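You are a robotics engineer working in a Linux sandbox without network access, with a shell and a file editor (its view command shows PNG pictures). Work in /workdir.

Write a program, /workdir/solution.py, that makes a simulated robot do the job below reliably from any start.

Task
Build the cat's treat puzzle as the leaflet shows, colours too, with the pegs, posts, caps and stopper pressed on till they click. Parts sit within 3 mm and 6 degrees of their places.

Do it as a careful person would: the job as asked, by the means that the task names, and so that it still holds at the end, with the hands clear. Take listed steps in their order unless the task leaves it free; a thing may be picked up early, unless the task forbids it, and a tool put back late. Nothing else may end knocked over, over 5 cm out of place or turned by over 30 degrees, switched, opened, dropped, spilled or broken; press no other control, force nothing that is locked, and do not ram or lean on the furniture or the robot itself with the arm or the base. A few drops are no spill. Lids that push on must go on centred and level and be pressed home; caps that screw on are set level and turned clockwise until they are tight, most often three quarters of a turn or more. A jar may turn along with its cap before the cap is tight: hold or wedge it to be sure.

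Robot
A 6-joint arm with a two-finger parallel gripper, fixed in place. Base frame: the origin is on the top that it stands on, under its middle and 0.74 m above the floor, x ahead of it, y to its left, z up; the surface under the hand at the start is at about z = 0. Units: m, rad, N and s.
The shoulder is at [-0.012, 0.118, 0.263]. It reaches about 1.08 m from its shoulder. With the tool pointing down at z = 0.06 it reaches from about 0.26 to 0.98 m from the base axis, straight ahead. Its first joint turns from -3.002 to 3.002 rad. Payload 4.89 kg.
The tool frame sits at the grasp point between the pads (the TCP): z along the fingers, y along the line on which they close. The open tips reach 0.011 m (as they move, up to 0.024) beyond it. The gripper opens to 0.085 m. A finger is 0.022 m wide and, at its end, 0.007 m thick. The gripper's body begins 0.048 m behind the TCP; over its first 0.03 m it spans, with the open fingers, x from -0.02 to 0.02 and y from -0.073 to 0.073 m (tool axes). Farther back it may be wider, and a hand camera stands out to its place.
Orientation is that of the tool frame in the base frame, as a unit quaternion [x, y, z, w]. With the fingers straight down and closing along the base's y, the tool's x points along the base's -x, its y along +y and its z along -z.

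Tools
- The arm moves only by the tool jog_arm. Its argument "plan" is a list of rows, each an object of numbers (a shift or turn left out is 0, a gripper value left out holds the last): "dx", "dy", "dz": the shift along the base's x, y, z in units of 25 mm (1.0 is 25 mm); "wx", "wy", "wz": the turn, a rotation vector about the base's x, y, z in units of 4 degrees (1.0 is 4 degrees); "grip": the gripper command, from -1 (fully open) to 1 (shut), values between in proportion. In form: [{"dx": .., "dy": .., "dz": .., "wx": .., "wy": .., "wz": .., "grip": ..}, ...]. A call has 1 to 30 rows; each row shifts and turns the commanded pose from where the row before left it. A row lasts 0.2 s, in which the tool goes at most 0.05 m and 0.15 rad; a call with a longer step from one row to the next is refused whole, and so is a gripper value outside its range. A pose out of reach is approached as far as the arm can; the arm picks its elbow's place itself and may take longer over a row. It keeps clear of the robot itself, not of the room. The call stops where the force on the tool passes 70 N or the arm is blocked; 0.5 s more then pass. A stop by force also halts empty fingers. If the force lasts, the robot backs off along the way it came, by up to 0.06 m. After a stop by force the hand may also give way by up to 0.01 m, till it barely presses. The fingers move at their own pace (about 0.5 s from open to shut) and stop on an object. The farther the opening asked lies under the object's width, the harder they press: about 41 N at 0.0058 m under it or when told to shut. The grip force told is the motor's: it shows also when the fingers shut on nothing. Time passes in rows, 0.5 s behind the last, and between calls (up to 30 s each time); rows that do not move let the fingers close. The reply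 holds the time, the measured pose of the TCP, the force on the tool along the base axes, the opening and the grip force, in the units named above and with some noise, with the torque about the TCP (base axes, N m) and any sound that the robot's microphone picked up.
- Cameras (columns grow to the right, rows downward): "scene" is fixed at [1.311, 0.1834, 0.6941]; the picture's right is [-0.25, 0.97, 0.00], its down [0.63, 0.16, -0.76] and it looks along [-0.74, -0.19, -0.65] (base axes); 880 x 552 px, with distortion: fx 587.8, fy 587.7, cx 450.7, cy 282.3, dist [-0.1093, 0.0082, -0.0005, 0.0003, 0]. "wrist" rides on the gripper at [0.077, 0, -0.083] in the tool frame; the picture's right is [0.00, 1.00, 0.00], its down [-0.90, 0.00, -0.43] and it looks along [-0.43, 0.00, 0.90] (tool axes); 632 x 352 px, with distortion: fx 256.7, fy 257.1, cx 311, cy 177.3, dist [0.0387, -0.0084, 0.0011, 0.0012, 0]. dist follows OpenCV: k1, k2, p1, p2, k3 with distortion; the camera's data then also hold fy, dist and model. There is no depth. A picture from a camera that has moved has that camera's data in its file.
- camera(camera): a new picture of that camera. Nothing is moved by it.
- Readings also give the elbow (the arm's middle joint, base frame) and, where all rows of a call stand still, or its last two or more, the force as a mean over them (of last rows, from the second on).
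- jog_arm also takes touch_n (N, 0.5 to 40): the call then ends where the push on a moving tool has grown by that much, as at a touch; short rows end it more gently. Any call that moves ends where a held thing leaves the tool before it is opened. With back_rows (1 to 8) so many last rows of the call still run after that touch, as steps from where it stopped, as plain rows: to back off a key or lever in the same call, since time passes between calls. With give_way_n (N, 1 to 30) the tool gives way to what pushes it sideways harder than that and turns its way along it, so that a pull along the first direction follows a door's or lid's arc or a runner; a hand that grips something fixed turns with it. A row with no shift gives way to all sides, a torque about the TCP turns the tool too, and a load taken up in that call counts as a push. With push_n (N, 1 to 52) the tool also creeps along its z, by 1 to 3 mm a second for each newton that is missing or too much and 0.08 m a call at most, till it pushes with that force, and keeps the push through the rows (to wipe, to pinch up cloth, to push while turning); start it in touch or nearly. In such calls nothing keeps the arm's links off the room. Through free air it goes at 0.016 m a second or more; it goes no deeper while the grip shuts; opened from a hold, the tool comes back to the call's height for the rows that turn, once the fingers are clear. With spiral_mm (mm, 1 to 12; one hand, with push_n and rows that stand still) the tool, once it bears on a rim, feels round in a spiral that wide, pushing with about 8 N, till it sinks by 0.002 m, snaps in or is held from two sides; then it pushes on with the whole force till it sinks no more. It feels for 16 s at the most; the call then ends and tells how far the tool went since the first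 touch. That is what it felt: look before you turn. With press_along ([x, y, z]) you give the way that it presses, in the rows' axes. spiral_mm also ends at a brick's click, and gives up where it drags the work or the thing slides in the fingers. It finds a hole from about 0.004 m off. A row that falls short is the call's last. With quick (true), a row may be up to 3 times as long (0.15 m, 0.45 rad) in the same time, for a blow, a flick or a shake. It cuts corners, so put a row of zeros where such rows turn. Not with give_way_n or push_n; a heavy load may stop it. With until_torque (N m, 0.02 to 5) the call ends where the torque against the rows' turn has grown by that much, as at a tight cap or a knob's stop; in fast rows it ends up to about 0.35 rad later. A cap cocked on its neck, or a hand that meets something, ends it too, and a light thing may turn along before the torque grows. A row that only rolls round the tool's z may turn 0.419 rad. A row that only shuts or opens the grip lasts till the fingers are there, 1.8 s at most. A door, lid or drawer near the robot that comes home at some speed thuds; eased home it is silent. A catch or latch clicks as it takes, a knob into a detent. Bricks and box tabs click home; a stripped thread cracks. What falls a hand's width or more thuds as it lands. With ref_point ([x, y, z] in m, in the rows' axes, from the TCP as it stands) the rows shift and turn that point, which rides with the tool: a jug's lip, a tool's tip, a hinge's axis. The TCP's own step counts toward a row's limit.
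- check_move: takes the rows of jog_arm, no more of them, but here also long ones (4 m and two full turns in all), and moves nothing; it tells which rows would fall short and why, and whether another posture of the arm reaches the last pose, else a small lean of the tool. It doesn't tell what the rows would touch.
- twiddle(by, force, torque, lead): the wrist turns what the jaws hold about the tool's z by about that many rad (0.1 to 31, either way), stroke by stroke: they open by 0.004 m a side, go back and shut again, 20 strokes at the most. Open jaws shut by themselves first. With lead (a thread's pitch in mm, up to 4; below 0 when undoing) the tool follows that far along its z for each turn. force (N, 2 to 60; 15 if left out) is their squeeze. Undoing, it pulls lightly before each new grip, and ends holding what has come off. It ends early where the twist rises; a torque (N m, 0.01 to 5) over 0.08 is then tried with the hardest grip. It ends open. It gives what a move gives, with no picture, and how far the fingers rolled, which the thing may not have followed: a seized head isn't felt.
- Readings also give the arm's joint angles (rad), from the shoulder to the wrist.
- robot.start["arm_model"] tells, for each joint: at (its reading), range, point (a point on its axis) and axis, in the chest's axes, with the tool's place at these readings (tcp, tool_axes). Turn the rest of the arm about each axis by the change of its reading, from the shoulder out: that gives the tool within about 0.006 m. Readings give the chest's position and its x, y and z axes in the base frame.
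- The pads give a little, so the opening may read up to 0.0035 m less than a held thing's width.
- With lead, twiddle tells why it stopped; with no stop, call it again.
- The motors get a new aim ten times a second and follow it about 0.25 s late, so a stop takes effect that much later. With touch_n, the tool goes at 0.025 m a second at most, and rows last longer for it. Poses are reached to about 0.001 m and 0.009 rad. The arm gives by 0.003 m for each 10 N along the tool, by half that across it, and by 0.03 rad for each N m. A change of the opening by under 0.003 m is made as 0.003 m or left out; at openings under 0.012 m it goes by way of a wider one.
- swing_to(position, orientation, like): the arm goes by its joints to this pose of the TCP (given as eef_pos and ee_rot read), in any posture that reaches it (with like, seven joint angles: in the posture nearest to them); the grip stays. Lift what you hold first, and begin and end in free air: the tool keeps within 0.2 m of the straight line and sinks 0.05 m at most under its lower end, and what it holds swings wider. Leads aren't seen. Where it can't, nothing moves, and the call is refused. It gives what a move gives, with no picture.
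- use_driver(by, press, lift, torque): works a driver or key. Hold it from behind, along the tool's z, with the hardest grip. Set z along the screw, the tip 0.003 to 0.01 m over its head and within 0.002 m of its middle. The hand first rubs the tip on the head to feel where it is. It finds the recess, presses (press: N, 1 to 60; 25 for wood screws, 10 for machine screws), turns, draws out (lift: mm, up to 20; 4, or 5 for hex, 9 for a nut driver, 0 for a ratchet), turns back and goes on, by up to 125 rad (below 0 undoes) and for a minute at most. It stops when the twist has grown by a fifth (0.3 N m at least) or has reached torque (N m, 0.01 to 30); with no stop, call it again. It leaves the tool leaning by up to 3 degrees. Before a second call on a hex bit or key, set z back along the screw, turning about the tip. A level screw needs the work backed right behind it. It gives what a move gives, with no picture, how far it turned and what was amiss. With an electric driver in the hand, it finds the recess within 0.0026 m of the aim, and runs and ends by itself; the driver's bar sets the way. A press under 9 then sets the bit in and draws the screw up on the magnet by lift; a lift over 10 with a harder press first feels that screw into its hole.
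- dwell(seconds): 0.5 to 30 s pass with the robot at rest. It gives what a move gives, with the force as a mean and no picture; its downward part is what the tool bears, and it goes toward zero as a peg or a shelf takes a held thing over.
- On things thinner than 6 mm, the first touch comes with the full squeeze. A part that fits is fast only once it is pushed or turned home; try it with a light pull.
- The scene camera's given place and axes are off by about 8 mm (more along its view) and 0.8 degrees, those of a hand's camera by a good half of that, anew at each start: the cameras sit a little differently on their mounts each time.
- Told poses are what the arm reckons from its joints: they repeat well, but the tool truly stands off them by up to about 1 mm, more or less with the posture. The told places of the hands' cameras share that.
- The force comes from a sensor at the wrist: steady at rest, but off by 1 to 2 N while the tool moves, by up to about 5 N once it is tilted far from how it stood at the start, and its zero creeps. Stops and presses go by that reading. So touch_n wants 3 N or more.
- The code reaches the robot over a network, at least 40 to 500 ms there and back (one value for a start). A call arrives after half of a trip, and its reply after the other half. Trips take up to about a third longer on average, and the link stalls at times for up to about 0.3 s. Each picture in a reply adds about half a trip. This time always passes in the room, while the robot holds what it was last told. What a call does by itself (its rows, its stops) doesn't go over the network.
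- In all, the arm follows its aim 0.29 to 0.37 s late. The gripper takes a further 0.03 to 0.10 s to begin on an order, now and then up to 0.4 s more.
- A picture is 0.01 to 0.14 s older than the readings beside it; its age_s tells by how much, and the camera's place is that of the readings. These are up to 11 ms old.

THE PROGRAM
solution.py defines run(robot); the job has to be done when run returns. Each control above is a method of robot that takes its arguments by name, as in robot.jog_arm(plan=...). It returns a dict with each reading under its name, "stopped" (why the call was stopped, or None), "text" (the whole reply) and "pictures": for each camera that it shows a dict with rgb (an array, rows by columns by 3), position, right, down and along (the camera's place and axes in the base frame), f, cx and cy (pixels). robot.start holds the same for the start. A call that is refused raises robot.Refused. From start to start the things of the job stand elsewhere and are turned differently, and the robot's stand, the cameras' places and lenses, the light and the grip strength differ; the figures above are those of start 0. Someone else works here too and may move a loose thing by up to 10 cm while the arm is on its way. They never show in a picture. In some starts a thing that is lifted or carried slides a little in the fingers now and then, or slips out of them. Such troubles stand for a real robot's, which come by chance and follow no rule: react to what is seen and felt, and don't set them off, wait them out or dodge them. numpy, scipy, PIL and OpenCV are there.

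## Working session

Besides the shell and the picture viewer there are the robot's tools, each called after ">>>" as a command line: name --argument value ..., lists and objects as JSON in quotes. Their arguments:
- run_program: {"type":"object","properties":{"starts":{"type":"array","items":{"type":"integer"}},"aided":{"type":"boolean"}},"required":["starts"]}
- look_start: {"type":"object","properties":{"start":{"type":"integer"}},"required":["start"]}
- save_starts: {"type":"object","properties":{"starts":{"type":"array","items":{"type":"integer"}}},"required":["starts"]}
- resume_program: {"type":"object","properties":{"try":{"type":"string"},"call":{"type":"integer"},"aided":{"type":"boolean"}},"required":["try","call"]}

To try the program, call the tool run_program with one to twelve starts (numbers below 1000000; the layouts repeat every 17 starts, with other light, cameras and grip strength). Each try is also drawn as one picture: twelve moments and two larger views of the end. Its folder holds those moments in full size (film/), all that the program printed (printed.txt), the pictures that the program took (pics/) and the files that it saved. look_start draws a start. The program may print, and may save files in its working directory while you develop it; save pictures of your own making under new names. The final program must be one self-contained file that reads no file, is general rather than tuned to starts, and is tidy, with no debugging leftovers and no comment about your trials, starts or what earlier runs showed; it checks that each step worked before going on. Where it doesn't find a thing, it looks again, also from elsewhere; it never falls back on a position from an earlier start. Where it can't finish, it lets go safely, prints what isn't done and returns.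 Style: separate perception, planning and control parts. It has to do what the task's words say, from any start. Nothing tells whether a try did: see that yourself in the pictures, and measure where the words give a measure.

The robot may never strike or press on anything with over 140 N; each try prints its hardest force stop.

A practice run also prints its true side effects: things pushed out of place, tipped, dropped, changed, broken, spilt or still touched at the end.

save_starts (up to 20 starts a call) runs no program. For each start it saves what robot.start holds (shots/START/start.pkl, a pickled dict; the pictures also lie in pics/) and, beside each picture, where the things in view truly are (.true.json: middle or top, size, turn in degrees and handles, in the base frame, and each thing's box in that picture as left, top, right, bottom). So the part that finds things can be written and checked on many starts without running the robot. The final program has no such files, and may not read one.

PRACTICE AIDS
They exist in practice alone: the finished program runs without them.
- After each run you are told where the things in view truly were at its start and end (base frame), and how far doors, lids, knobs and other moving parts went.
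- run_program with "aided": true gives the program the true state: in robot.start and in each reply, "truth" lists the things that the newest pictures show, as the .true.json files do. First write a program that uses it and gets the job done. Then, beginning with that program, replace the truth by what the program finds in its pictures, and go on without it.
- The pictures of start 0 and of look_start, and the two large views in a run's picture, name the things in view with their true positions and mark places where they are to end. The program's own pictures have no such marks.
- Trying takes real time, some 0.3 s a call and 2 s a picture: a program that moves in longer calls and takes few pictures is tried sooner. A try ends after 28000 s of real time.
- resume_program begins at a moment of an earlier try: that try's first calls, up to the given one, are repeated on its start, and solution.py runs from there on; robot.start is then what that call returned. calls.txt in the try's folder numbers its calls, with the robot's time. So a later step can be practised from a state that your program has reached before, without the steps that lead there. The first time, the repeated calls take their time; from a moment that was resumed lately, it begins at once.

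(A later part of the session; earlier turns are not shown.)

```bash
cd /workdir && cat src/00_geometry.py src/10_models.py
```

```text
"""Builds the cat's treat puzzle as its leaflet shows.

The file has five parts: geometry, models of the things, perception, planning and control.
Lengths are in metres unless they are multiplied by MM; poses are 4x4 matrices in the base frame.
"""
import functools
import itertools
from dataclasses import dataclass, field

import cv2
import numpy as np
from scipy import ndimage
from scipy.spatial.transform import Rotation

# ======================================================================================
# Geometry
# ======================================================================================

MM = 1e-3
DEG = np.pi / 180
X, Y, Z = np.eye(3)


def unit(v):
    v = np.asarray(v, float)
    return v / np.maximum(np.linalg.norm(v, axis=-1, keepdims=True), 1e-12)


def rot(vector):
    """Rotation matrix of a rotation vector."""
    return cv2.Rodrigues(np.asarray(vector, float))[0]


def rotvec(matrix):
    return Rotation.from_matrix(matrix).as_rotvec()


def pose(position=(0, 0, 0), rotation=None):
    T = np.eye(4)
    T[:3, 3] = position
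    if rotation is not None:
        T[:3, :3] = rotation
    return T


def flat_pose(x, y, z, yaw):
    return pose((x, y, z), rot(Z * yaw))


def inverse(T):
    return pose(-T[:3, :3].T @ T[:3, 3], T[:3, :3].T)


def apply(T, points):
    return np.asarray(points) @ T[:3, :3].T + T[:3, 3]


def to_local(T, points):
    return (np.asarray(points) - T[:3, 3]) @ T[:3, :3]


def shifted(T, shift):
    return pose(T[:3, 3] + shift, T[:3, :3])


def yaw_of(T):
    return np.arctan2(T[1, 0], T[0, 0])


def wrap(angle):
    return (angle + np.pi) % (2 * np.pi) - np.pi


def angle_between(a, b):
    return np.arccos(np.clip(unit(a) @ unit(b), -1, 1))


def swing(a, b):
    """The smallest rotation that takes direction a to direction b."""
    axis = np.cross(a, b)
    if np.linalg.norm(axis) < 1e-9:
        axis = np.cross(a, X if abs(unit(a)[0]) < 0.9 else Y)
    return rot(unit(axis) * angle_between(a, b))


def gap(A, B):
    """Distance and angle between two poses."""
    cosine = (np.trace(A[:3, :3].T @ B[:3, :3]) - 1) / 2
    return np.linalg.norm(A[:3, 3] - B[:3, 3]), np.arccos(np.clip(cosine, -1, 1))


def square_grid(half, step):
    """Points in a square of the plane z = 0 around the origin."""
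    count = int(half / step + 1e-6)
    s = np.arange(-count, count + 1) * step
    return np.c_[np.repeat(s, len(s)), np.tile(s, len(s)), np.zeros(len(s) ** 2)]


def lattice(low, high, step):
    """Points at equal steps in a box, laid out from its middle."""
    middle, counts = np.add(low, high) / 2, (np.subtract(high, low) / 2 / step + 1e-6).astype(int)
    return middle + (np.indices(2 * counts + 1).reshape(3, -1).T - counts) * step


# ======================================================================================
# Models of the things (outlines are given in mm; a part's origin is the middle of its foot)
# ======================================================================================

@dataclass
class Edges:
    """Sample points on edges, with their directions and the normals of the two faces that meet there."""
    points: np.ndarray
    tangents: np.ndarray
    first: np.ndarray
    second: np.ndarray
    crease: np.ndarray          # how well the edge shows when both faces are in view

    def __getitem__(self, pick):
        return Edges(*(a[pick] for a in vars(self).values()))

    def moved(self, T):
        R = T[:3, :3].T
        return Edges(apply(T, self.points), self.tangents @ R, self.first @ R, self.second @ R, self.crease)

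    @staticmethod
    def of(points, tangents, first, second, crease=1.0):
        shape = np.shape(points)
        return Edges(*(np.broadcast_to(a, shape) for a in (points, tangents, first, second)),
                     np.broadcast_to(crease, shape[:1]))

    @staticmethod
    def joined(pieces):
        return Edges(*(np.concatenate(a) for a in zip(*(vars(p).values() for p in pieces))))


def rectangle(width, length, centre=(0, 0), radius=0.0):
    """Counter-clockwise outline of a rectangle with rounded corners."""
    corners = []
    for k, (a, b) in enumerate(((1, 1), (-1, 1), (-1, -1), (1, -1))):
        for t in (k + (np.linspace(0, 1, 5) if radius else np.zeros(1))) * np.pi / 2:
            corners.append((a * (width / 2 - radius) + radius * np.cos(t), b * (length / 2 - radius) + radius * np.sin(t)))
    return np.array(corners) + centre


def circle(radius, centre=(0, 0), count=24):
    t = np.arange(count) * 2 * np.pi / count
    return np.c_[np.cos(t), np.sin(t)] * radius / np.cos(np.pi / count) + centre


def sides_of(outline):
    """Directions, outward normals and lengths of a counter-clockwise outline's sides."""
    step = np.roll(outline, -1, axis=0) - outline
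    along = unit(step)
    return along, np.c_[along[:, 1], -along[:, 0]], np.linalg.norm(step, axis=1)


def spread(length, spacing):
    count = max(1, round(length / spacing))
    return (np.arange(count) + 0.5) * length / count


def walk(outline, spacing):
    """Evenly spaced points along an outline, with directions and outward normals, in the plane z = 0."""
    along, out, length = sides_of(outline)
    ends = np.cumsum(length)
    s = spread(ends[-1], spacing)
    side = np.searchsorted(ends, s)
    points = outline[side] + along[side] * (s - ends[side] + length[side])[:, None]
    return [np.c_[a, np.zeros(len(s))] for a in (points, along[side], out[side])]


def outline_distance(outline, points):
    """Signed distance of 2D points from an outline (negative inside)."""
    nearest = np.full(len(points), np.inf)
    inside = np.zeros(len(points), bool)
    for a, b in zip(outline, np.roll(outline, -1, axis=0)):
        side, offset = b - a, points - a
        share = np.clip(offset @ side / (side @ side), 0, 1)
        nearest = np.minimum(nearest, np.linalg.norm(offset - share[:, None] * side, axis=1))
        if side[1]:
            inside ^= ((offset[:, 1] >= 0) != (points[:, 1] >= b[1])) & (offset[:, 0] < offset[:, 1] * side[0] / side[1])
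    return np.where(inside, -nearest, nearest)


def corners(low, high):
    return np.array(list(itertools.product(*zip(low, high))))


def box_distance(points, low, high):
    excess = np.maximum(low - points, points - high)
    return np.linalg.norm(np.maximum(excess, 0), axis=-1) + np.minimum(excess.max(axis=-1), 0)


def box_hides(points, eye, low, high):
    """Whether the box lies between each point and the eye."""
    ray = eye - points
    ray = np.where(np.abs(ray) < 1e-9, 1e-9, ray)
    a, b = (low - points) / ray, (high - points) / ray
    enter, leave = np.minimum(a, b).max(axis=-1), np.maximum(a, b).min(axis=-1)
    return (enter < leave) & (leave > 0) & (enter < 1)


ACROSS_X = pose(rotation=np.c_[Y, Z, X])
ACROSS_Y = pose(rotation=np.c_[X, Z, -Y])


class Prism:
    """An outline drawn out along the z axis of its frame, perhaps with a pocket (a Prism) in its lower face."""

    def __init__(self, outline, low, high, frame=np.eye(4), pocket=None):
        self.outline, self.low, self.high = np.array(outline) * MM, low * MM, high * MM
        self.frame, self.pocket = frame, pocket

    def distance(self, points):
        p = to_local(self.frame, points)
        d = np.c_[outline_distance(self.outline, p[:, :2]), np.maximum(self.low - p[:, 2], p[:, 2] - self.high)]
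        d = np.linalg.norm(np.maximum(d, 0), axis=1) + np.minimum(d.max(axis=1), 0)
        return np.maximum(d, -self.pocket.distance(p)) if self.pocket else d

    def edges(self, spacing):
        points, along, out = walk(self.outline, spacing)
        pieces = [Edges.of(points + Z * self.low, along, out, -Z), Edges.of(points + Z * self.high, along, out, Z)]
        if self.pocket:
            points, along, _ = walk(self.pocket.outline, spacing)
            pieces.append(Edges.of(points + Z * self.low, along, -Z, -Z, 3.0))
        normals = np.c_[sides_of(self.outline)[1], np.zeros(len(self.outline))]
        heights = self.low + spread(self.high - self.low, spacing)
        for k, corner in enumerate(self.outline):
            if normals[k - 1] @ normals[k] < 0.8:
                pieces.append(Edges.of(np.r_[corner, 0] + np.outer(heights, Z), Z, normals[k - 1], normals[k]))
        return Edges.joined(pieces).moved(self.frame)


class Lathe:
    """A counter-clockwise (radius, height) profile turned about the z axis of its frame."""

    def __init__(self, profile, frame=np.eye(4)):
        self.profile, self.frame = np.array(profile, float) * MM, frame
        along, out, length = sides_of(self.profile)
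        rows = [np.r_[self.profile[k] + s * along[k], along[k], out[k]] for k in range(len(length))
                if out[k, 0] > 0.3 for s in spread(length[k], 2.5 * MM)]
        self.flank = np.array(rows)

    def distance(self, points):
        p = to_local(self.frame, points)
        mirrored = np.where(self.profile[:, :1] > 0, self.profile, self.profile - (1, 0))
        return outline_distance(mirrored, np.c_[np.hypot(p[:, 0], p[:, 1]), p[:, 2]])

    @staticmethod
    def _turned(rz, angle):
        rz = np.broadcast_to(rz, (len(angle), 2))
        return np.c_[rz[:, 0] * np.cos(angle), rz[:, 0] * np.sin(angle), rz[:, 1]]

    def edges(self, spacing):
        out = sides_of(self.profile)[1]
        pieces = []
        for k, corner in enumerate(self.profile):
            if corner[0] > 0:
                t = spread(2 * np.pi, spacing / corner[0])
                pieces.append(Edges.of(self._turned(corner, t), self._turned((1, 0), t + np.pi / 2),
                                       self._turned(out[k - 1], t), self._turned(out[k], t),
                                       float(out[k - 1] @ out[k] < 0.4)))
        return Edges.joined(pieces).moved(self.frame)

    def limbs(self, eye):
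        """The lines along which the round flanks turn away from the eye."""
        e, f = to_local(self.frame, eye), self.flank
        cosine = (f[:, 0] - f[:, 5] * (e[2] - f[:, 1]) / f[:, 4]) / max(np.hypot(e[0], e[1]), 1e-6)
        f, opening = f[np.abs(cosine) < 1], np.arccos(cosine[np.abs(cosine) < 1])
        f, t = np.r_[f, f], np.arctan2(e[1], e[0]) + np.r_[opening, -opening]
        normal = self._turned(f[:, 4:], t)
        return Edges.of(self._turned(f[:, :2], t), self._turned(f[:, 2:4], t), normal, normal).moved(self.frame)


@dataclass(eq=False)
class Pinch:
    """A place where the pads can hold a part: a patch in the plane midway between them (mm)."""
    line: np.ndarray            # along which the pads close
    width: float
    low: tuple                  # the patch's corners
    high: tuple
    penalty: float = 0.0


class PartShape:
    """A loose part: its solids, colour and symmetry, the ways to hold it and to put it down, and for a round one the
    tilts (degrees) in which it rests on a level face."""
    MARGIN = 8 * MM

    def __init__(self, name, size, colour, solids, pinches, put_downs, rests=None, clear=(), crease=0.5, clarity=1.0):
        self.name, self.colour, self.pinches, self.put_downs = name, colour, pinches, put_downs
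        self.rests, self.is_round, self.clarity = rests, rests is not None, clarity
        self.spins = [flat_pose(0, 0, 0, turn * DEG) for turn in range(0, 360, 15 if self.is_round else 180)]
        self.high = np.array(size) * MM * (0.5, 0.5, 1)
        self.low = self.high * (-1, -1, 0)
        self.centre = (self.low + self.high) / 2
        self.radius = np.linalg.norm(self.high - self.centre)
        self.origin = self.low - self.MARGIN
        counts = np.ceil((self.high + self.MARGIN - self.origin) / MM).astype(int) + 1
        grid = np.indices(counts).reshape(3, -1).T * MM + self.origin
        opaque = np.min([s.distance(grid) for s in solids], axis=0)
        whole = np.min([opaque] + [s.distance(grid) for s in clear], axis=0)
        self.field = whole.reshape(counts).astype(np.float32)
        self.opaque = (opaque < -0.75 * MM).reshape(counts)
        self.lathes = [s for s in (*solids, *clear) if isinstance(s, Lathe)]
        edges = Edges.joined([s.edges(2.5 * MM) for s in (*solids, *clear)])
        self.edges = edges[self.distance(edges.points + unit(edges.first + edges.second) * MM) > 0.3 * MM]
        self.edges.crease = self.edges.crease * crease
        self.core = self._scattered(grid[opaque < -1.2 * MM], 24)
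        self.surface = grid[np.abs(whole) < 0.55 * MM]
        self.skin = np.r_[self._scattered(self.surface, 120), self.edges.points[::2]]

    @staticmethod
    def _scattered(points, count):
        chosen, nearest = [], np.linalg.norm(points - points.mean(axis=0), axis=1)
        for _ in range(count):
            chosen.append(points[nearest.argmax()])
            nearest = np.minimum(nearest, np.linalg.norm(points - chosen[-1], axis=1))
        return np.array(chosen)

    def distance(self, points):
        near = np.clip(points, self.origin, self.high + self.MARGIN)
        inner = ndimage.map_coordinates(self.field, ((near - self.origin) / MM).T, order=1, mode="nearest")
        return inner + np.linalg.norm(points - near, axis=1) * 0.8

    def hides(self, points, eye):
        hidden = box_hides(points, eye, self.low, self.high)
        start = points[hidden]
        ray = unit(eye - start)
        first = np.maximum(((self.centre - start) * ray).sum(axis=1) - self.radius, MM)
        steps = first[:, None] + np.arange(0, 2 * self.radius, 1.3 * MM)
        cell = ((start - self.origin)[:, None] + steps[..., None] * ray[:, None]) / MM + 0.5
        cell = np.clip(cell.astype(int), 0, np.array(self.opaque.shape) - 1)
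        hidden[hidden] = self.opaque[cell[..., 0], cell[..., 1], cell[..., 2]].any(axis=1)
        return hidden

    def visible_edges(self, eye):
        """Points, directions and weights of the edges that an eye (in the part's frame) sees."""
        edges = Edges.joined([self.edges] + [lathe.limbs(eye) for lathe in self.lathes])
        sight = unit(eye - edges.points)
        a, b = (edges.first * sight).sum(axis=1), (edges.second * sight).sum(axis=1)
        weight = np.where(np.minimum(a, b) < 0.01, 1.0, edges.crease)
        keep = np.flatnonzero((np.maximum(a, b) > -0.01) & (weight > 0)
                              & (np.abs((edges.tangents * sight).sum(axis=1)) < 0.97))
        keep = keep[~self.hides(edges.points[keep], eye)]
        return edges.points[keep], edges.tangents[keep], weight[keep]

    def lowest(self, rotation):
        """Height of the lowest point over the origin when the part is turned so."""
        return (self.skin @ rotation[2]).min()

    def nearest_rest(self, up):
        """Of the part's own directions that point up when it rests on a level face, the one nearest to a given one."""
        if self.is_round:
            ups = [unit(up * (1, 1, 0) + 1e-9 * X) * np.sin(tilt * DEG) + Z * np.cos(tilt * DEG) for tilt in self.rests]
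        else:
            ups = [X, Y, Z, -X, -Y, -Z]
        return max(ups, key=up.dot)


class SlabShape:
    """A plate whose top face bears lines: the board, a tray or the leaflet."""
    is_round, clarity = False, 1.0

    def __init__(self, name, size, colour, outlines, spacing, frame=np.eye(4), plain_sides=False):
        self.name, self.colour, self.frame, self.plain_sides = name, colour, frame, plain_sides
        self.high = np.array(size) * MM * (0.5, 0.5, 1)
        self.low = self.high * (-1, -1, 0)
        self.centre = apply(frame, (self.low + self.high) / 2)
        self.radius = np.linalg.norm(self.high - self.low) / 2
        lines = [walk(o * MM, min(spacing * MM, sides_of(o * MM)[2].sum() / 16)) for o in outlines]
        self.points = apply(frame, np.concatenate([line[0] for line in lines]) + Z * self.high[2])
        self.tangents = np.concatenate([line[1] for line in lines]) @ frame[:3, :3].T
        inner = itertools.product(np.linspace(-0.9, 0.9, 7), np.linspace(-0.9, 0.9, 5), [1])
        self.core = apply(frame, np.array(list(inner)) * self.high)
        self.surface = apply(frame, square_grid(1, 0.02) * self.high + Z * self.high[2])
        self.outline = np.c_[outlines[0] * MM, np.full(len(outlines[0]), self.high[2])]

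    def distance(self, points):
        return box_distance(to_local(self.frame, points), self.low, self.high)

    def hides(self, points, eye):
        return box_hides(to_local(self.frame, points), to_local(self.frame, eye), self.low + MM, self.high - MM)

    def visible_edges(self, eye):
        count = len(self.points) if to_local(self.frame, eye)[2] > 0.03 else 0
        points, tangents, weight = self.points[:count], self.tangents[:count], np.ones(count)
        if self.plain_sides:
            facing = ((eye - points) * np.cross(tangents, Z)).sum(axis=1) > 0
            return (np.r_[points, points[facing] * (1, 1, 0)], np.r_[tangents, tangents[facing]],
                    np.r_[np.where(facing, 0.5, 1.0), 0.5 * weight[facing]])
        return points, tangents, weight


def tilted(axis, *degrees, extra=0.0):
    """Ways to put a part down, tilted about an axis of its own, with costs that favour those nearer upright."""
    return [(rot(sign * axis * tilt * DEG), extra + (tilt / 45) ** 2) for tilt in degrees for sign in ((1, -1) if tilt else (1,))]


def peg_shape(name, colour, height, lying_tilt):
    profile = [(0, 0), (3.4, 0), (4.8, 1.5), (4.8, 12), (9, 12), (9, 24), (7.05, height - 3), (6.2, height - 0.9), (4.4, height),
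               (0, height)]
    pinches = [Pinch(Y, 18, (0, 0, 13), (0, 0, height - 4))]
    for skew, way in itertools.product(np.array([0, 11, -11, 21, -21]) * DEG, (1, -1)):
        radii, heights = np.array(profile).T * [[abs(np.sin(skew))], [np.cos(skew)]]
        aside = max(3, height / 2 * abs(np.sin(skew)) - 3)
        pinches.append(Pinch(way * rot(X * skew) @ Z, round((heights + radii).max() - (heights - radii).min(), 1),
                             (-3, -aside, height / 2), (3, aside, height / 2), 1 + 8 * abs(skew)))
    return PartShape(name, (18, 18, height), colour, [Lathe(profile)], pinches, tilted(Y, 90), (0, lying_tilt))


def cover_shape(colour):
    profile = [(0, 0), (17.2, 0), (17.2, 7), (22, 7), (22, 11.2), (21.2, 12), (7, 12), (7, 24.8), (5.8, 26), (0, 26)]
    pinches = [Pinch(Y, 14, (0, 0, 13), (0, 0, 25)), Pinch(Y, 44, (0, 0, 7), (0, 0, 12), 2.5)]
    return PartShape(colour + " cover", (44, 44, 26), colour, [Lathe(profile)], pinches, tilted(Y, 0, 25, 50, 135, 180), (0, 180))


def post_shape():
    outline = [(-10, 0), (10, 0), (10, 14), (15, 14), (15, 90), (4.5, 90), (4.5, 72), (-4.5, 72), (-4.5, 90), (-15, 90),
               (-15, 14), (-10, 14)]
    pinches = [Pinch(X, 12, (0, -15, 45), (0, 15, 74)), Pinch(Y, 30, (-6, 0, 45), (6, 0, 85), 1.0)]
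    return PartShape("post", (12, 30, 90), None, [Prism(outline, -6, 6, ACROSS_X)], pinches, tilted(Y, 0, 90) + tilted(X, 90), crease=0.7)


def tube_shape():
    axle = [(0, 15), (6, 15), (6, 28), (3.5, 28), (3.5, 41), (0, 41)]
    solids = [Lathe([(0, 0), (16, 0), (16, 8), (0, 8)]), Lathe([(13, 40), (16.2, 40), (16.2, 52), (13, 52)])]
    solids += [Lathe(axle, flat_pose(0, 0, 46 * MM, turn) @ ACROSS_X) for turn in (0, np.pi)]
    wall = Lathe([(13, 8), (16, 8), (16, 64), (13, 64)])
    pinches = [Pinch(Y, 32.4, (0, 0, 38), (0, 0, 63)), Pinch(X, 32.4, (0, 0, 2), (0, 0, 34), 2.0),
               Pinch(X, 32.4, (0, 0, 54), (0, 0, 63), 2.0)]
    return PartShape("tube", (82, 33, 64), "white", solids, pinches, tilted(X, 0, 90) + tilted(X, 15, extra=1) + tilted(Y, 15, extra=1),
                     clear=[wall], crease=0.7, clarity=0.8)


def cap_shape():
    outline = [(9.25, 17.25), (8.25, 18.25), (-8.25, 18.25), (-9.25, 17.25)]
    block = Prism(outline + [(-x, -y) for x, y in outline], 0, 12.6, pocket=Prism(rectangle(12.6, 30.6), -9, 10))
    pinches = [Pinch(Y, 37, (-9.5, 0, 0), (9.5, 0, 13)), Pinch(X, 19, (0, -18.5, 0), (0, 18.5, 13), 1.5)]
    return PartShape("cap", (19, 37, 13.4), "black", [block], pinches, tilted(Y, 0, 25, 90, 180) + tilted(X, 25) + tilted(X, 90, extra=5),
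                     crease=0.3)


def fence_shape():
    crest = [(x, 36 + 4 * np.cos(x * 3 * np.pi / 64)) for x in np.linspace(64, -64, 25)]
    outline = [(-64, 12), (-50, 12), (-50, 0), (50, 0), (50, 12), (64, 12)] + crest
    pinches = [Pinch(Y, 12, (-30, 0, 13), (30, 0, 36))]
    pinches += [Pinch(way * Z, 40, (x - 5, -6, 20), (x + 5, 6, 20), 1.5) for x in (-42.7, 0, 42.7) for way in (1, -1)]
    return PartShape("fence", (128, 12, 40), "green", [Prism(outline, -6, 6, ACROSS_Y)], pinches, tilted(Y, 0, 90) + tilted(X, 90, extra=10))


POST, TUBE, CAP, FENCE = post_shape(), tube_shape(), cap_shape(), fence_shape()
STOPPER = PartShape("stopper", (32, 32, 17), "purple",
                    [Lathe([(0, 0), (12.6, 0), (12.6, 7), (16, 7), (16, 15.8), (14.8, 17), (0, 17)])],
                    [Pinch(Y, 32, (0, 0, 7), (0, 0, 16))], tilted(Y, 0, 25, 45, 64, 90, 180), (0, 64, 90, 180))
CUP = PartShape("cup", (42, 42, 34), None, [Lathe([(0, 0), (20.7, 0), (21, 34), (18.3, 34), (18.3, 3), (0, 3)])],
                [Pinch(Y, 42, (0, 0, 3), (0, 0, 34))], tilted(Y, 0, 25, 90, 180), (0, 90, 180), crease=0.8, clarity=0.9)
COVERS = {colour: cover_shape(colour) for colour in ("red", "yellow", "blue")}
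PEGS = {"orange": peg_shape("tall peg", "orange", 60, 93.4), "teal": peg_shape("short peg", "teal", 40, 90)}
KIT = {POST: 2, TUBE: 1, CAP: 2, STOPPER: 1, CUP: 3, FENCE: 2, **dict.fromkeys(COVERS.values(), 1),
       **dict.fromkeys(PEGS.values(), 3)}

# Places on the board, mm from its middle.
WELLS = [(-128, 62), (-62, 62), (4, 62)]
MORTISES, SPINNER = [(70, 56), (140, 56)], (105, 56)
SLOTS = [(78, -26), (78, -78)]
PEG_HOLES = [(x, y) for y in (-22, -76) for x in (-138, -92, -46)]
BOARD = SlabShape("board", (340, 220, 22), "wood",
                  [rectangle(340, 220, radius=14)] + [circle(21.5, c) for c in WELLS]
                  + [rectangle(12.6, 20.6, c) for c in MORTISES] + [rectangle(101, 12.9, c) for c in SLOTS]
                  + [circle(5.2, c, 16) for c in PEG_HOLES], 8)
TRAY = SlabShape("tray", (210, 280, 18), "wood", [rectangle(210, 280, radius=10)], 8, plain_sides=True)

# The leaflet's origin is the middle of its lower edge; PLAN is its picture of the board from above.
PLAN_CENTRE, PLAN_SCALE = np.array([124.5, -106]), 0.312
PLAN_OUTLINE = rectangle(340 * PLAN_SCALE, 220 * PLAN_SCALE, radius=4)
PLAN = SlabShape("plan", (340 * PLAN_SCALE, 220 * PLAN_SCALE, 0), None, [PLAN_OUTLINE], 3)
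LEAFLET = SlabShape("leaflet", (424, 300, 3), "paper",
                    [rectangle(424, 300), PLAN_OUTLINE + PLAN_CENTRE, rectangle(408, 88, (0, -13)), rectangle(204, 176, (0, 31))],
                    12, pose(rotation=rot(X * 60 * DEG)) @ pose((0, 0.15, -3 * MM)))


@dataclass(eq=False)
class Place:
    """Where a part belongs on the board."""
    shape: PartShape
    spot: tuple                 # its foot when it is home, mm
    depth: float                # how far it goes in, mm
    clicks: bool = False
    bases: tuple = ()           # the places of the parts that it sits on
    catch: float = 3.6          # once it is this near to home (mm) it is in its hole, though it may not have clicked

    @property
    def pose(self):
        return pose(np.array(self.spot) * MM)

    def __str__(self):
        return f"the {self.shape.name} at ({self.spot[0]}, {self.spot[1]}) mm on the board"


def leaflet_steps(cover_colours, peg_colours):
    """The places in the order of the leaflet's steps; within a step the order is free."""
    posts = [Place(POST, (*xy, 8), 14, True) for xy in MORTISES]
    tube = Place(TUBE, (*SPINNER, 37.3), 21, False, tuple(posts))
    caps = [Place(CAP, (*post.spot[:2], 90), 8, True, (post, tube)) for post in posts]
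    cups = [Place(CUP, (*xy, 10), 12) for xy in WELLS]
    return [posts, [tube], caps, [Place(STOPPER, (*SPINNER, 94.3), 7, True, (tube,))], cups,
            [Place(COVERS[colour], (*cup.spot[:2], 37), 7, False, (cup,)) for colour, cup in zip(cover_colours, cups)],
            [Place(FENCE, (*xy, 10), 12) for xy in SLOTS],
            [Place(PEGS[colour], (*xy, 10), 12, True, catch=8) for colour, xy in zip(peg_colours, PEG_HOLES)]]


@dataclass(eq=False)
class Thing:
    shape: object
    pose: np.ndarray
    score: float = 0.0          # the share of it that pictures confirmed
    evidence: float = 0.0       # how much of the pictures it explained
    seen: float = 0.0           # how many of its edge points they could show

    @property
    def centre(self):
        return apply(self.pose, self.shape.centre)

    @property
    def tilt(self):
        return angle_between(self.pose[:3, 2], Z)

    def distance(self, points):
        return self.shape.distance(to_local(self.pose, points))

    def hides(self, points, eye):
        return self.shape.hides(to_local(self.pose, points), to_local(self.pose, eye))


def tip_reach(opening):
    """How far the fingertips reach beyond the TCP at an opening; the fingers swing on links."""
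    link = 57.15 * MM
    return 24 * MM - link + np.sqrt(link ** 2 - (opening / 2 - 6 * MM) ** 2)


@functools.lru_cache(maxsize=None)
def hand_boxes(opening):
    """The hand as boxes (low corner, high corner) in the tool frame; the first two are the pads."""
    w, tip = opening / MM / 2, tip_reach(opening) / MM
    finger = [((-11, w, tip - 37.5), (11, w + 7, tip)),
              ((-8, w + 7, tip - 12), (8, w + 11.5, tip - 2)),
              ((-9, w + 7, tip - 40), (9, w + 14, tip - 12)),
              ((-18, w, tip - 54), (18, w + 33, tip - 38)),
              ((-19.5, w / 2, -66), (19.5, w + 33, tip - 52)),
              ((-19.5, 0, -98), (19.5, 73, -58))]
    boxes = []
    for low, high in finger:
        boxes += [(low, high), ((low[0], -high[1], low[2]), (high[0], -low[1], high[2]))]
    boxes += [((-18, -25, -100), (18, 25, -48)), ((-36, -36, -150), (36, 36, -98)),
              ((-56, -17, -118), (-30, 17, -81)), ((61, -15, -118), (98, 15, -80)), ((36, -6, -126), (62, 6, -104))]
    return np.array(boxes) * MM


def pad_edges(opening):
    """Points, directions and weights of the edges of the open pads that the wrist camera sees against the table."""
    w, tip = opening / MM / 2 + 0.2, tip_reach(opening) / MM
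    lines = [([(-11, w, tip - back) for back in range(3, 30, 3)], Z), ([(x, w, tip) for x in range(-8, 9, 2)], X),
             ([(9.7, w + out, tip - 0.9) for out in np.arange(1.5, 6, 0.75)], Y)]
    points = np.array([np.multiply(p, (1, side, 1)) for line, _ in lines for p in line for side in (1, -1)]) * MM
    return points, np.array([along for line, along in lines for _ in line * 2]), np.full(len(points), 2.0)


# The robot's stand: its plate, its pole and the arm's foot, as boxes.
STAND = np.array([((-0.14, -0.235, 0), (0.15, 0.145, 0.105)), ((-0.125, -0.205, 0), (-0.055, -0.135, 1.0)),
                  ((-0.005, -0.065, 0), (0.125, 0.065, 0.33))])
POLE, POLE_RADIUS = np.array([-0.09, -0.17]), 0.026
```

```bash
cd /workdir && cat src/40_motion.py
```

```text
# ======================================================================================
# Planning: the arm, clearances and paths
# ======================================================================================

DOWN = np.diag([-1.0, 1.0, -1.0])                   # fingers down, closing along the base's y
WIDE = 0.085
CAMERA_PLACE = np.array([0.077, 0.0, -0.0825])       # the wrist camera in the tool frame
CAMERA_AXES = rot(Y * -25.4 * DEG) @ np.c_[Y, -X, Z]
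ROW_SHIFT, ROW_TURN = 0.045, 0.14
CRUISE = 0.12                                       # the hand travels over this height, above any loose part


class Arm:
    """Closed-form kinematics of the arm in its elbow-up posture, and its links as balls."""

    def __init__(self, model, chest):
        points, axes = np.array(model["point"]) + chest, np.array(model["axis"])
        self.shoulder = points[0]
        lateral = axes[1]
        in_plane = points - np.outer((points - self.shoulder) @ lateral, lateral)
        self.upper = np.linalg.norm(in_plane[3] - in_plane[1])
        self.fore = np.linalg.norm(in_plane[4] - in_plane[3])
        self.offset = (points[6] - self.shoulder) @ lateral
        self.wrist = (points[6] - points[5]) @ -axes[5]
        self.hand = (np.array(model["tcp"]) + chest - points[5]) @ axes[6]
        self.range = np.array(model["range"])[[0, 1, 3, 4, 5, 6]] + (0.13, -0.13)

    def solve(self, poses):
        """For each tool pose: whether it is in reach, the joint angles, and the links' balls (x, y, z, radius)."""
        poses = np.asarray(poses)
        x, z = poses[:, :3, 0], poses[:, :3, 2]
        hub = poses[:, :3, 3] - self.hand * z - self.shoulder
        radius = np.hypot(hub[:, 0], hub[:, 1])
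        pan = np.arctan2(hub[:, 1], hub[:, 0]) - np.arcsin(np.minimum(self.offset / radius, 1))
        out = np.c_[np.cos(pan), np.sin(pan), 0 * pan]
        side = np.cross(Z, out)
        link = unit(np.cross(z, side))
        knee = hub - self.wrist * link
        reach, height = (knee * out).sum(axis=1), knee[:, 2]
        cosine = (reach ** 2 + height ** 2 - self.upper ** 2 - self.fore ** 2) / (2 * self.upper * self.fore)
        elbow = np.arccos(np.clip(cosine, -1, 1))
        lift = np.arctan2(reach, height) - np.arctan2(self.fore * np.sin(elbow), self.upper + self.fore * np.cos(elbow))
        pitch = lift + elbow - np.arctan2(-link[:, 2], (link * out).sum(axis=1))
        swivel = np.arccos(np.clip((z * side).sum(axis=1), -1, 1))
        roll = np.arctan2(-(x * np.cross(z, link)).sum(axis=1), -(x * link).sum(axis=1))
        joints = np.c_[pan, lift, elbow, pitch, swivel, roll]
        fine = ((joints > self.range[:, 0]) & (joints < self.range[:, 1])).all(axis=1)
        fine &= (radius > self.offset + 0.03) & (np.abs(np.cos(swivel)) < 0.94)
        bend = self.upper * (np.sin(lift)[:, None] * out + np.cos(lift)[:, None] * Z)
        links = [(0.138 * side, 0.138 * side + bend, 0.058, 12), (bend + 0.007 * side, knee - 0.127 * side, 0.05, 10),
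                 (knee - 0.16 * side, knee, 0.046, 5), (knee - 0.025 * link, hub, 0.046, 4),
                 (hub - 0.025 * z, hub + 0.08 * z, 0.046, 4)]
        balls = [np.c_[self.shoulder + a + t * (b - a), np.full(len(poses), r)]
                 for a, b, r, count in links for t in np.linspace(0, 1, count)]
        return fine, joints, np.stack(balls, axis=1)


@functools.lru_cache(maxsize=None)
def hand_cloud(opening):
    """Points on the hand's edges and faces in the tool frame."""
    points = []
    for low, high in hand_boxes(opening):
        counts = np.ceil((high - low) / (0.006 if high[2] > 0 else 0.012)).astype(int) + 1
        index = np.indices(counts).reshape(3, -1).T
        points.append((low + index / (counts - 1) * (high - low))[((index == 0) | (index == counts - 1)).any(axis=1)])
    return np.concatenate(points)


class Room:
    """The things on the table as obstacles to the arm."""

    def __init__(self, arm, things):
        self.arm, self.things = arm, things
        self.parts = [t for t in things if isinstance(t.shape, PartShape)]
        self.slabs = [t for t in things if isinstance(t.shape, SlabShape)]
        self.tall = [t for t in self.slabs if t.shape is LEAFLET]

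    def arm_room(self, poses):
        """Least gap between the links and what stands tall, or the hand and the arm; -1 out of reach."""
        fine, _, balls = self.arm.solve(poses)
        room = (balls[..., 2] - balls[..., 3] - 0.07).min(axis=1)
        for thing in self.tall:
            room = np.minimum(room, (thing.distance(balls[:, 3:, :3]) - balls[:, 3:, 3]).min(axis=1))
        for low, high in STAND:
            room = np.minimum(room, (box_distance(balls[:, 22:, :3], low, high) - balls[:, 22:, 3]).min(axis=1))
        for thing in [t for t in self.parts if t.centre[2] + t.shape.radius > 0.08]:
            between = np.linalg.norm(balls[:, 22:, :3] - thing.centre, axis=2) - balls[:, 22:, 3]
            room = np.minimum(room, between.min(axis=1) - thing.shape.radius + 0.01)
        room = np.minimum(room, (np.linalg.norm(balls[..., :2] - POLE, axis=2) - balls[..., 3] - POLE_RADIUS).min(axis=1))
        lens = (np.asarray(poses) @ np.r_[CAMERA_PLACE - 0.016 * Z, 1])[:, None, :3]
        outer = np.concatenate([balls[:, 27:], np.concatenate([lens, np.full((len(lens), 1, 1), 0.025)], axis=2)], axis=1)
        for inner, rest in ((balls[:, :12], outer), (balls[:, 12:22], outer[:, -2:])):
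            between = np.linalg.norm(inner[:, :, None, :3] - rest[:, None, :, :3], axis=3)
            room = np.minimum(room, (between - inner[:, :, None, 3] - rest[:, None, :, 3]).min(axis=(1, 2)) + 0.01)
        return np.where(fine, room, -1.0)

    def arm_passes(self, poses, ends):
        """Whether the arm can follow some poses on the way between two, near which it may have less room."""
        away = np.array([[gap(T, end) for end in ends] for T in poses]) @ (0.4, 0.03)
        need = np.minimum(0.012, (self.arm_room(ends) - 0.003 + away / 8).min(axis=1))
        return np.abs(np.diff(self.arm.solve(poses)[1], axis=0)).max(initial=0) < 0.6 and (self.arm_room(poses) >= need)[1:].all()

    def hand_room(self, tool, opening, enough=0.03):
        """Least gaps between the hand and the parts, and between the hand and what they rest on or beside."""
        points = apply(tool, hand_cloud(round(opening, 3)))
        low = points[:, 2].min()
        ground = min([low, enough] + [t.distance(points).min() for t in (self.slabs if low < 0.025 + enough else self.tall)])
        if np.hypot(*tool[:2, 3]) < 0.5:
            ground = min([ground] + [box_distance(points, a, b).min() - 0.005 for a, b in STAND])
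        boxes, room = hand_boxes(opening)[:, :, None], enough
        for part in self.parts if low < 0.125 + enough else ():
            if box_distance(to_local(tool, part.centre), boxes[:, 0], boxes[:, 1]).min() < part.shape.radius + room:
                skin = apply(inverse(tool) @ part.pose, part.shape.skin)
                room = min(room, box_distance(skin, boxes[:, 0], boxes[:, 1]).min())
        return room, ground

    def load_room(self, load, enough=0.03):
        """Least gap between a carried part and everything else."""
        points = apply(load.pose, load.shape.skin)
        near = [t for t in self.parts if np.linalg.norm(t.centre - load.centre) < t.shape.radius + load.shape.radius + enough]
        return min([points[:, 2].min(), enough] + [t.distance(points).min() for t in self.slabs + near])

    def free_room(self, tool, opening, load=None):
        """Least gap around the hand and its load (a Thing given in the tool frame)."""
        room = min(self.hand_room(tool, opening))
        return min(room, self.load_room(Thing(load.shape, tool @ load.pose))) if load else room


def lean_and_yaw(R):
    """Splits a tool orientation into its lean from pointing down (a rotation vector) and its yaw."""
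    lean = swing(-Z, R[:, 2])
    return rotvec(lean), yaw_of(lean.T @ R @ DOWN)


def tool_rotation(yaw, lean=(0, 0, 0)):
    return rot(lean) @ rot(Z * yaw) @ DOWN


def glide(start, goal, laps=0, pivot=None, pace=1.0):
    """Poses from start to goal, a row apart, straight or round a pivot; the yaw may go the long way round."""
    (lean0, yaw0), (lean1, yaw1) = lean_and_yaw(start[:3, :3]), lean_and_yaw(goal[:3, :3])
    turn = wrap(yaw1 - yaw0) + 2 * np.pi * laps

    def between(count):
        t = np.linspace(0, 1, count + 1)[:, None]
        places = start[:3, 3] + t * (goal[:3, 3] - start[:3, 3])
        if pivot is not None:
            a, b = (np.log(complex(*(T[:2, 3] - pivot[:2]))) for T in (start, goal))
            arc = np.exp(a + t[:, 0] * (b - a))
            places[:, :2] = np.c_[arc.real, arc.imag] + pivot[:2]
        return places, Rotation.from_rotvec(lean0 + t * (lean1 - lean0)) * Rotation.from_rotvec((yaw0 + t * turn) * Z)

    places, turns = between(60)
    effort = max(np.linalg.norm(np.diff(places, axis=0), axis=1).max() / ROW_SHIFT,
                 (turns[1:] * turns[:-1].inv()).magnitude().max() / ROW_TURN)
    places, turns = between(int(np.ceil(60 * effort / pace - 0.001)))
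    return [pose(place, R @ DOWN) for place, R in zip(places[1:], turns.as_matrix()[1:])]


def lowest_point(tool, opening, load=None):
    """Height of the lowest point of the hand and its load."""
    low = (hand_cloud(round(opening, 3)) @ tool[2, :3]).min() + tool[2, 3]
    return min(low, apply(tool @ load.pose, load.shape.skin)[:, 2].min()) if load else low


def over_parts(tool, opening, load=None):
    """The pose raised, if need be, so that the hand and its load clear all parts."""
    return shifted(tool, Z * max(CRUISE - lowest_point(tool, opening, load), 0))


def laps_between(arm, start, goal):
    """The whole turns to add to the short change of yaw between two poses, so that the wrist stays in its range."""
    roll = arm.solve([start, goal])[1][:, [0, 5]] @ (1, -1)
    return round((roll[1] - roll[0] - wrap(lean_and_yaw(goal[:3, :3])[1] - lean_and_yaw(start[:3, :3])[1])) / (2 * np.pi))


def plan_path(room, start, goal, opening, load=None, margin=0.015):
    """Legs (lists of poses) of a clear way between two poses that are over all parts; None if there is none."""
    ends = np.array([start, goal])
    hand_ends = np.array([room.free_room(T, opening, load) for T in ends])
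    if room.arm_room(ends)[1] < 0 or hand_ends[1] < 0:
        return None

    def is_clear(leg, first):
        away = np.array([[gap(T, end) for end in ends] for T in [first] + leg]) @ (0.4, 0.03)
        needs = np.minimum(margin, (hand_ends - 0.002 + away / 8).min(axis=1))
        return room.arm_passes(np.array([first] + leg), ends) and all(
            lowest_point(T, opening, load) > CRUISE - 0.005 and room.free_room(T, opening, load) >= need
            for T, need in zip(leg, needs[1:]))

    def eased(T):
        """The pose moved toward the middle of the arm's reach."""
        outward = (T[:3, 3] - room.arm.shoulder) * (1, 1, 0)
        return shifted(T, unit(unit(outward) + 0.3 * X) * 0.6 - outward)

    laps = laps_between(room.arm, start, goal)
    lows = [lowest_point(T, opening, load) for T in ends]
    for detour, level in itertools.product((False, True), CRUISE + np.array([0, 0.015, 0.04, 0.08, 0.12, 0.17, 0.22, 0.28])):
        a, b = (shifted(T, Z * max(level - low, 0)) for T, low in zip(ends, lows))
        c, d = (eased(a), eased(b)) if detour else (a, b)
        outer = [(glide(p, q), p) for p, q in ((start, a), (a, c), (d, b), (b, goal))]
        if all(is_clear(*leg) for leg in outer):
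            for pivot in (None, room.arm.shoulder):
                cross = glide(c, d, laps, pivot)
                if is_clear(cross, c):
                    return [leg for leg in (outer[0][0], outer[1][0], cross, outer[2][0], outer[3][0]) if leg]
    return None


def travel(arm, start, goals):
    """A rough count of the rows from a pose to each of several."""
    joints = arm.solve(np.array([start, *goals]))[1]
    shift = np.linalg.norm(np.array(goals)[:, :3, 3] - start[:3, 3], axis=1)
    return np.maximum(shift / ROW_SHIFT, np.abs(joints[1:, 3:] - joints[0, 3:]).max(axis=1) / ROW_TURN)


def eyes_near(eye):
    """Places for the wrist camera at and near one, with their costs."""
    dodges = [rise * Z for rise in (0, 0.025, 0.05, 0.08, 0.12)]
    dodges += [sign * far * a + 0.02 * Z for a in (X, Y) for sign in (1, -1) for far in (0.05, 0.11)]
    return [(eye + dodge, 12 * np.linalg.norm(dodge)) for dodge in dodges]


def eyes_round(point, things, earlier):
    """Places for the wrist camera round a point, with costs that favour a near, free sight unlike some earlier ones."""
    eyes = []
    for (out, up), turn in itertools.product(((0.11, 0.215), (0.06, 0.23), (0.18, 0.22), (0.13, 0.3)), range(0, 360, 30)):
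        eye = np.r_[point[:2], up] + rot(Z * turn * DEG) @ X * out
        apart = min([angle_between(eye - point, e - point) for e in earlier] + [np.pi])
        hidden = any(t.hides(point[None], eye)[0] for t in things)
        eyes.append((eye, 12 * np.linalg.norm(eye - point) + 5 * ramp(apart, 45 * DEG, 0) + 3 * hidden))
    return eyes


def view_poses(room, start, eyes, points, yaws=None):
    """Tool poses that put the wrist camera at one of some places and show the points beside the fingers, best first."""
    if yaws is None:
        yaws = lean_and_yaw(start[:3, :3])[1] + np.arange(12) * 30 * DEG
    options = list(itertools.product(eyes, [tool_rotation(yaw) for yaw in yaws], (0.0, 0.2, 0.55)))
    places, cost = np.array([eye[0] for eye, _, _ in options]), np.array([eye[1] for eye, _, _ in options])
    R, slack = np.array([option[1] for option in options]), np.array([option[2] for option in options])
    aim, sight = R @ CAMERA_AXES @ unit((0, -0.17, 1)), unit(points.mean(axis=0) - places)
    turn = np.maximum(np.arccos(np.clip((aim * sight).sum(axis=1), -1, 1)) - slack, 0)
    R = Rotation.from_rotvec(unit(np.cross(aim, sight)) * turn[:, None]).as_matrix() @ R
    seen = (points - places[:, None]) @ R @ CAMERA_AXES
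    u, v = (seen[..., k] / np.maximum(seen[..., 2], 1e-3) for k in (0, 1))
    shown = (np.abs(u) < 1.05) & (v > -0.6) & (v < np.where(np.abs(u) < 0.27, 0.55, 0.09))
    poses = np.array([pose(place - r @ CAMERA_PLACE, r) for place, r in zip(places, R)])
    cost += 6 * (1 - shown.mean(axis=1)) + np.arccos(np.clip(-R[:, 2, 2], -1, 1)) + 0.04 * travel(room.arm, start, poses)
    cost[room.arm_room(poses) < 0.015] = np.inf
    for k in np.argsort(cost)[:np.isfinite(cost).sum()]:
        if lowest_point(poses[k], WIDE) > CRUISE and room.free_room(poses[k], WIDE) > 0.018:
            yield poses[k]
```

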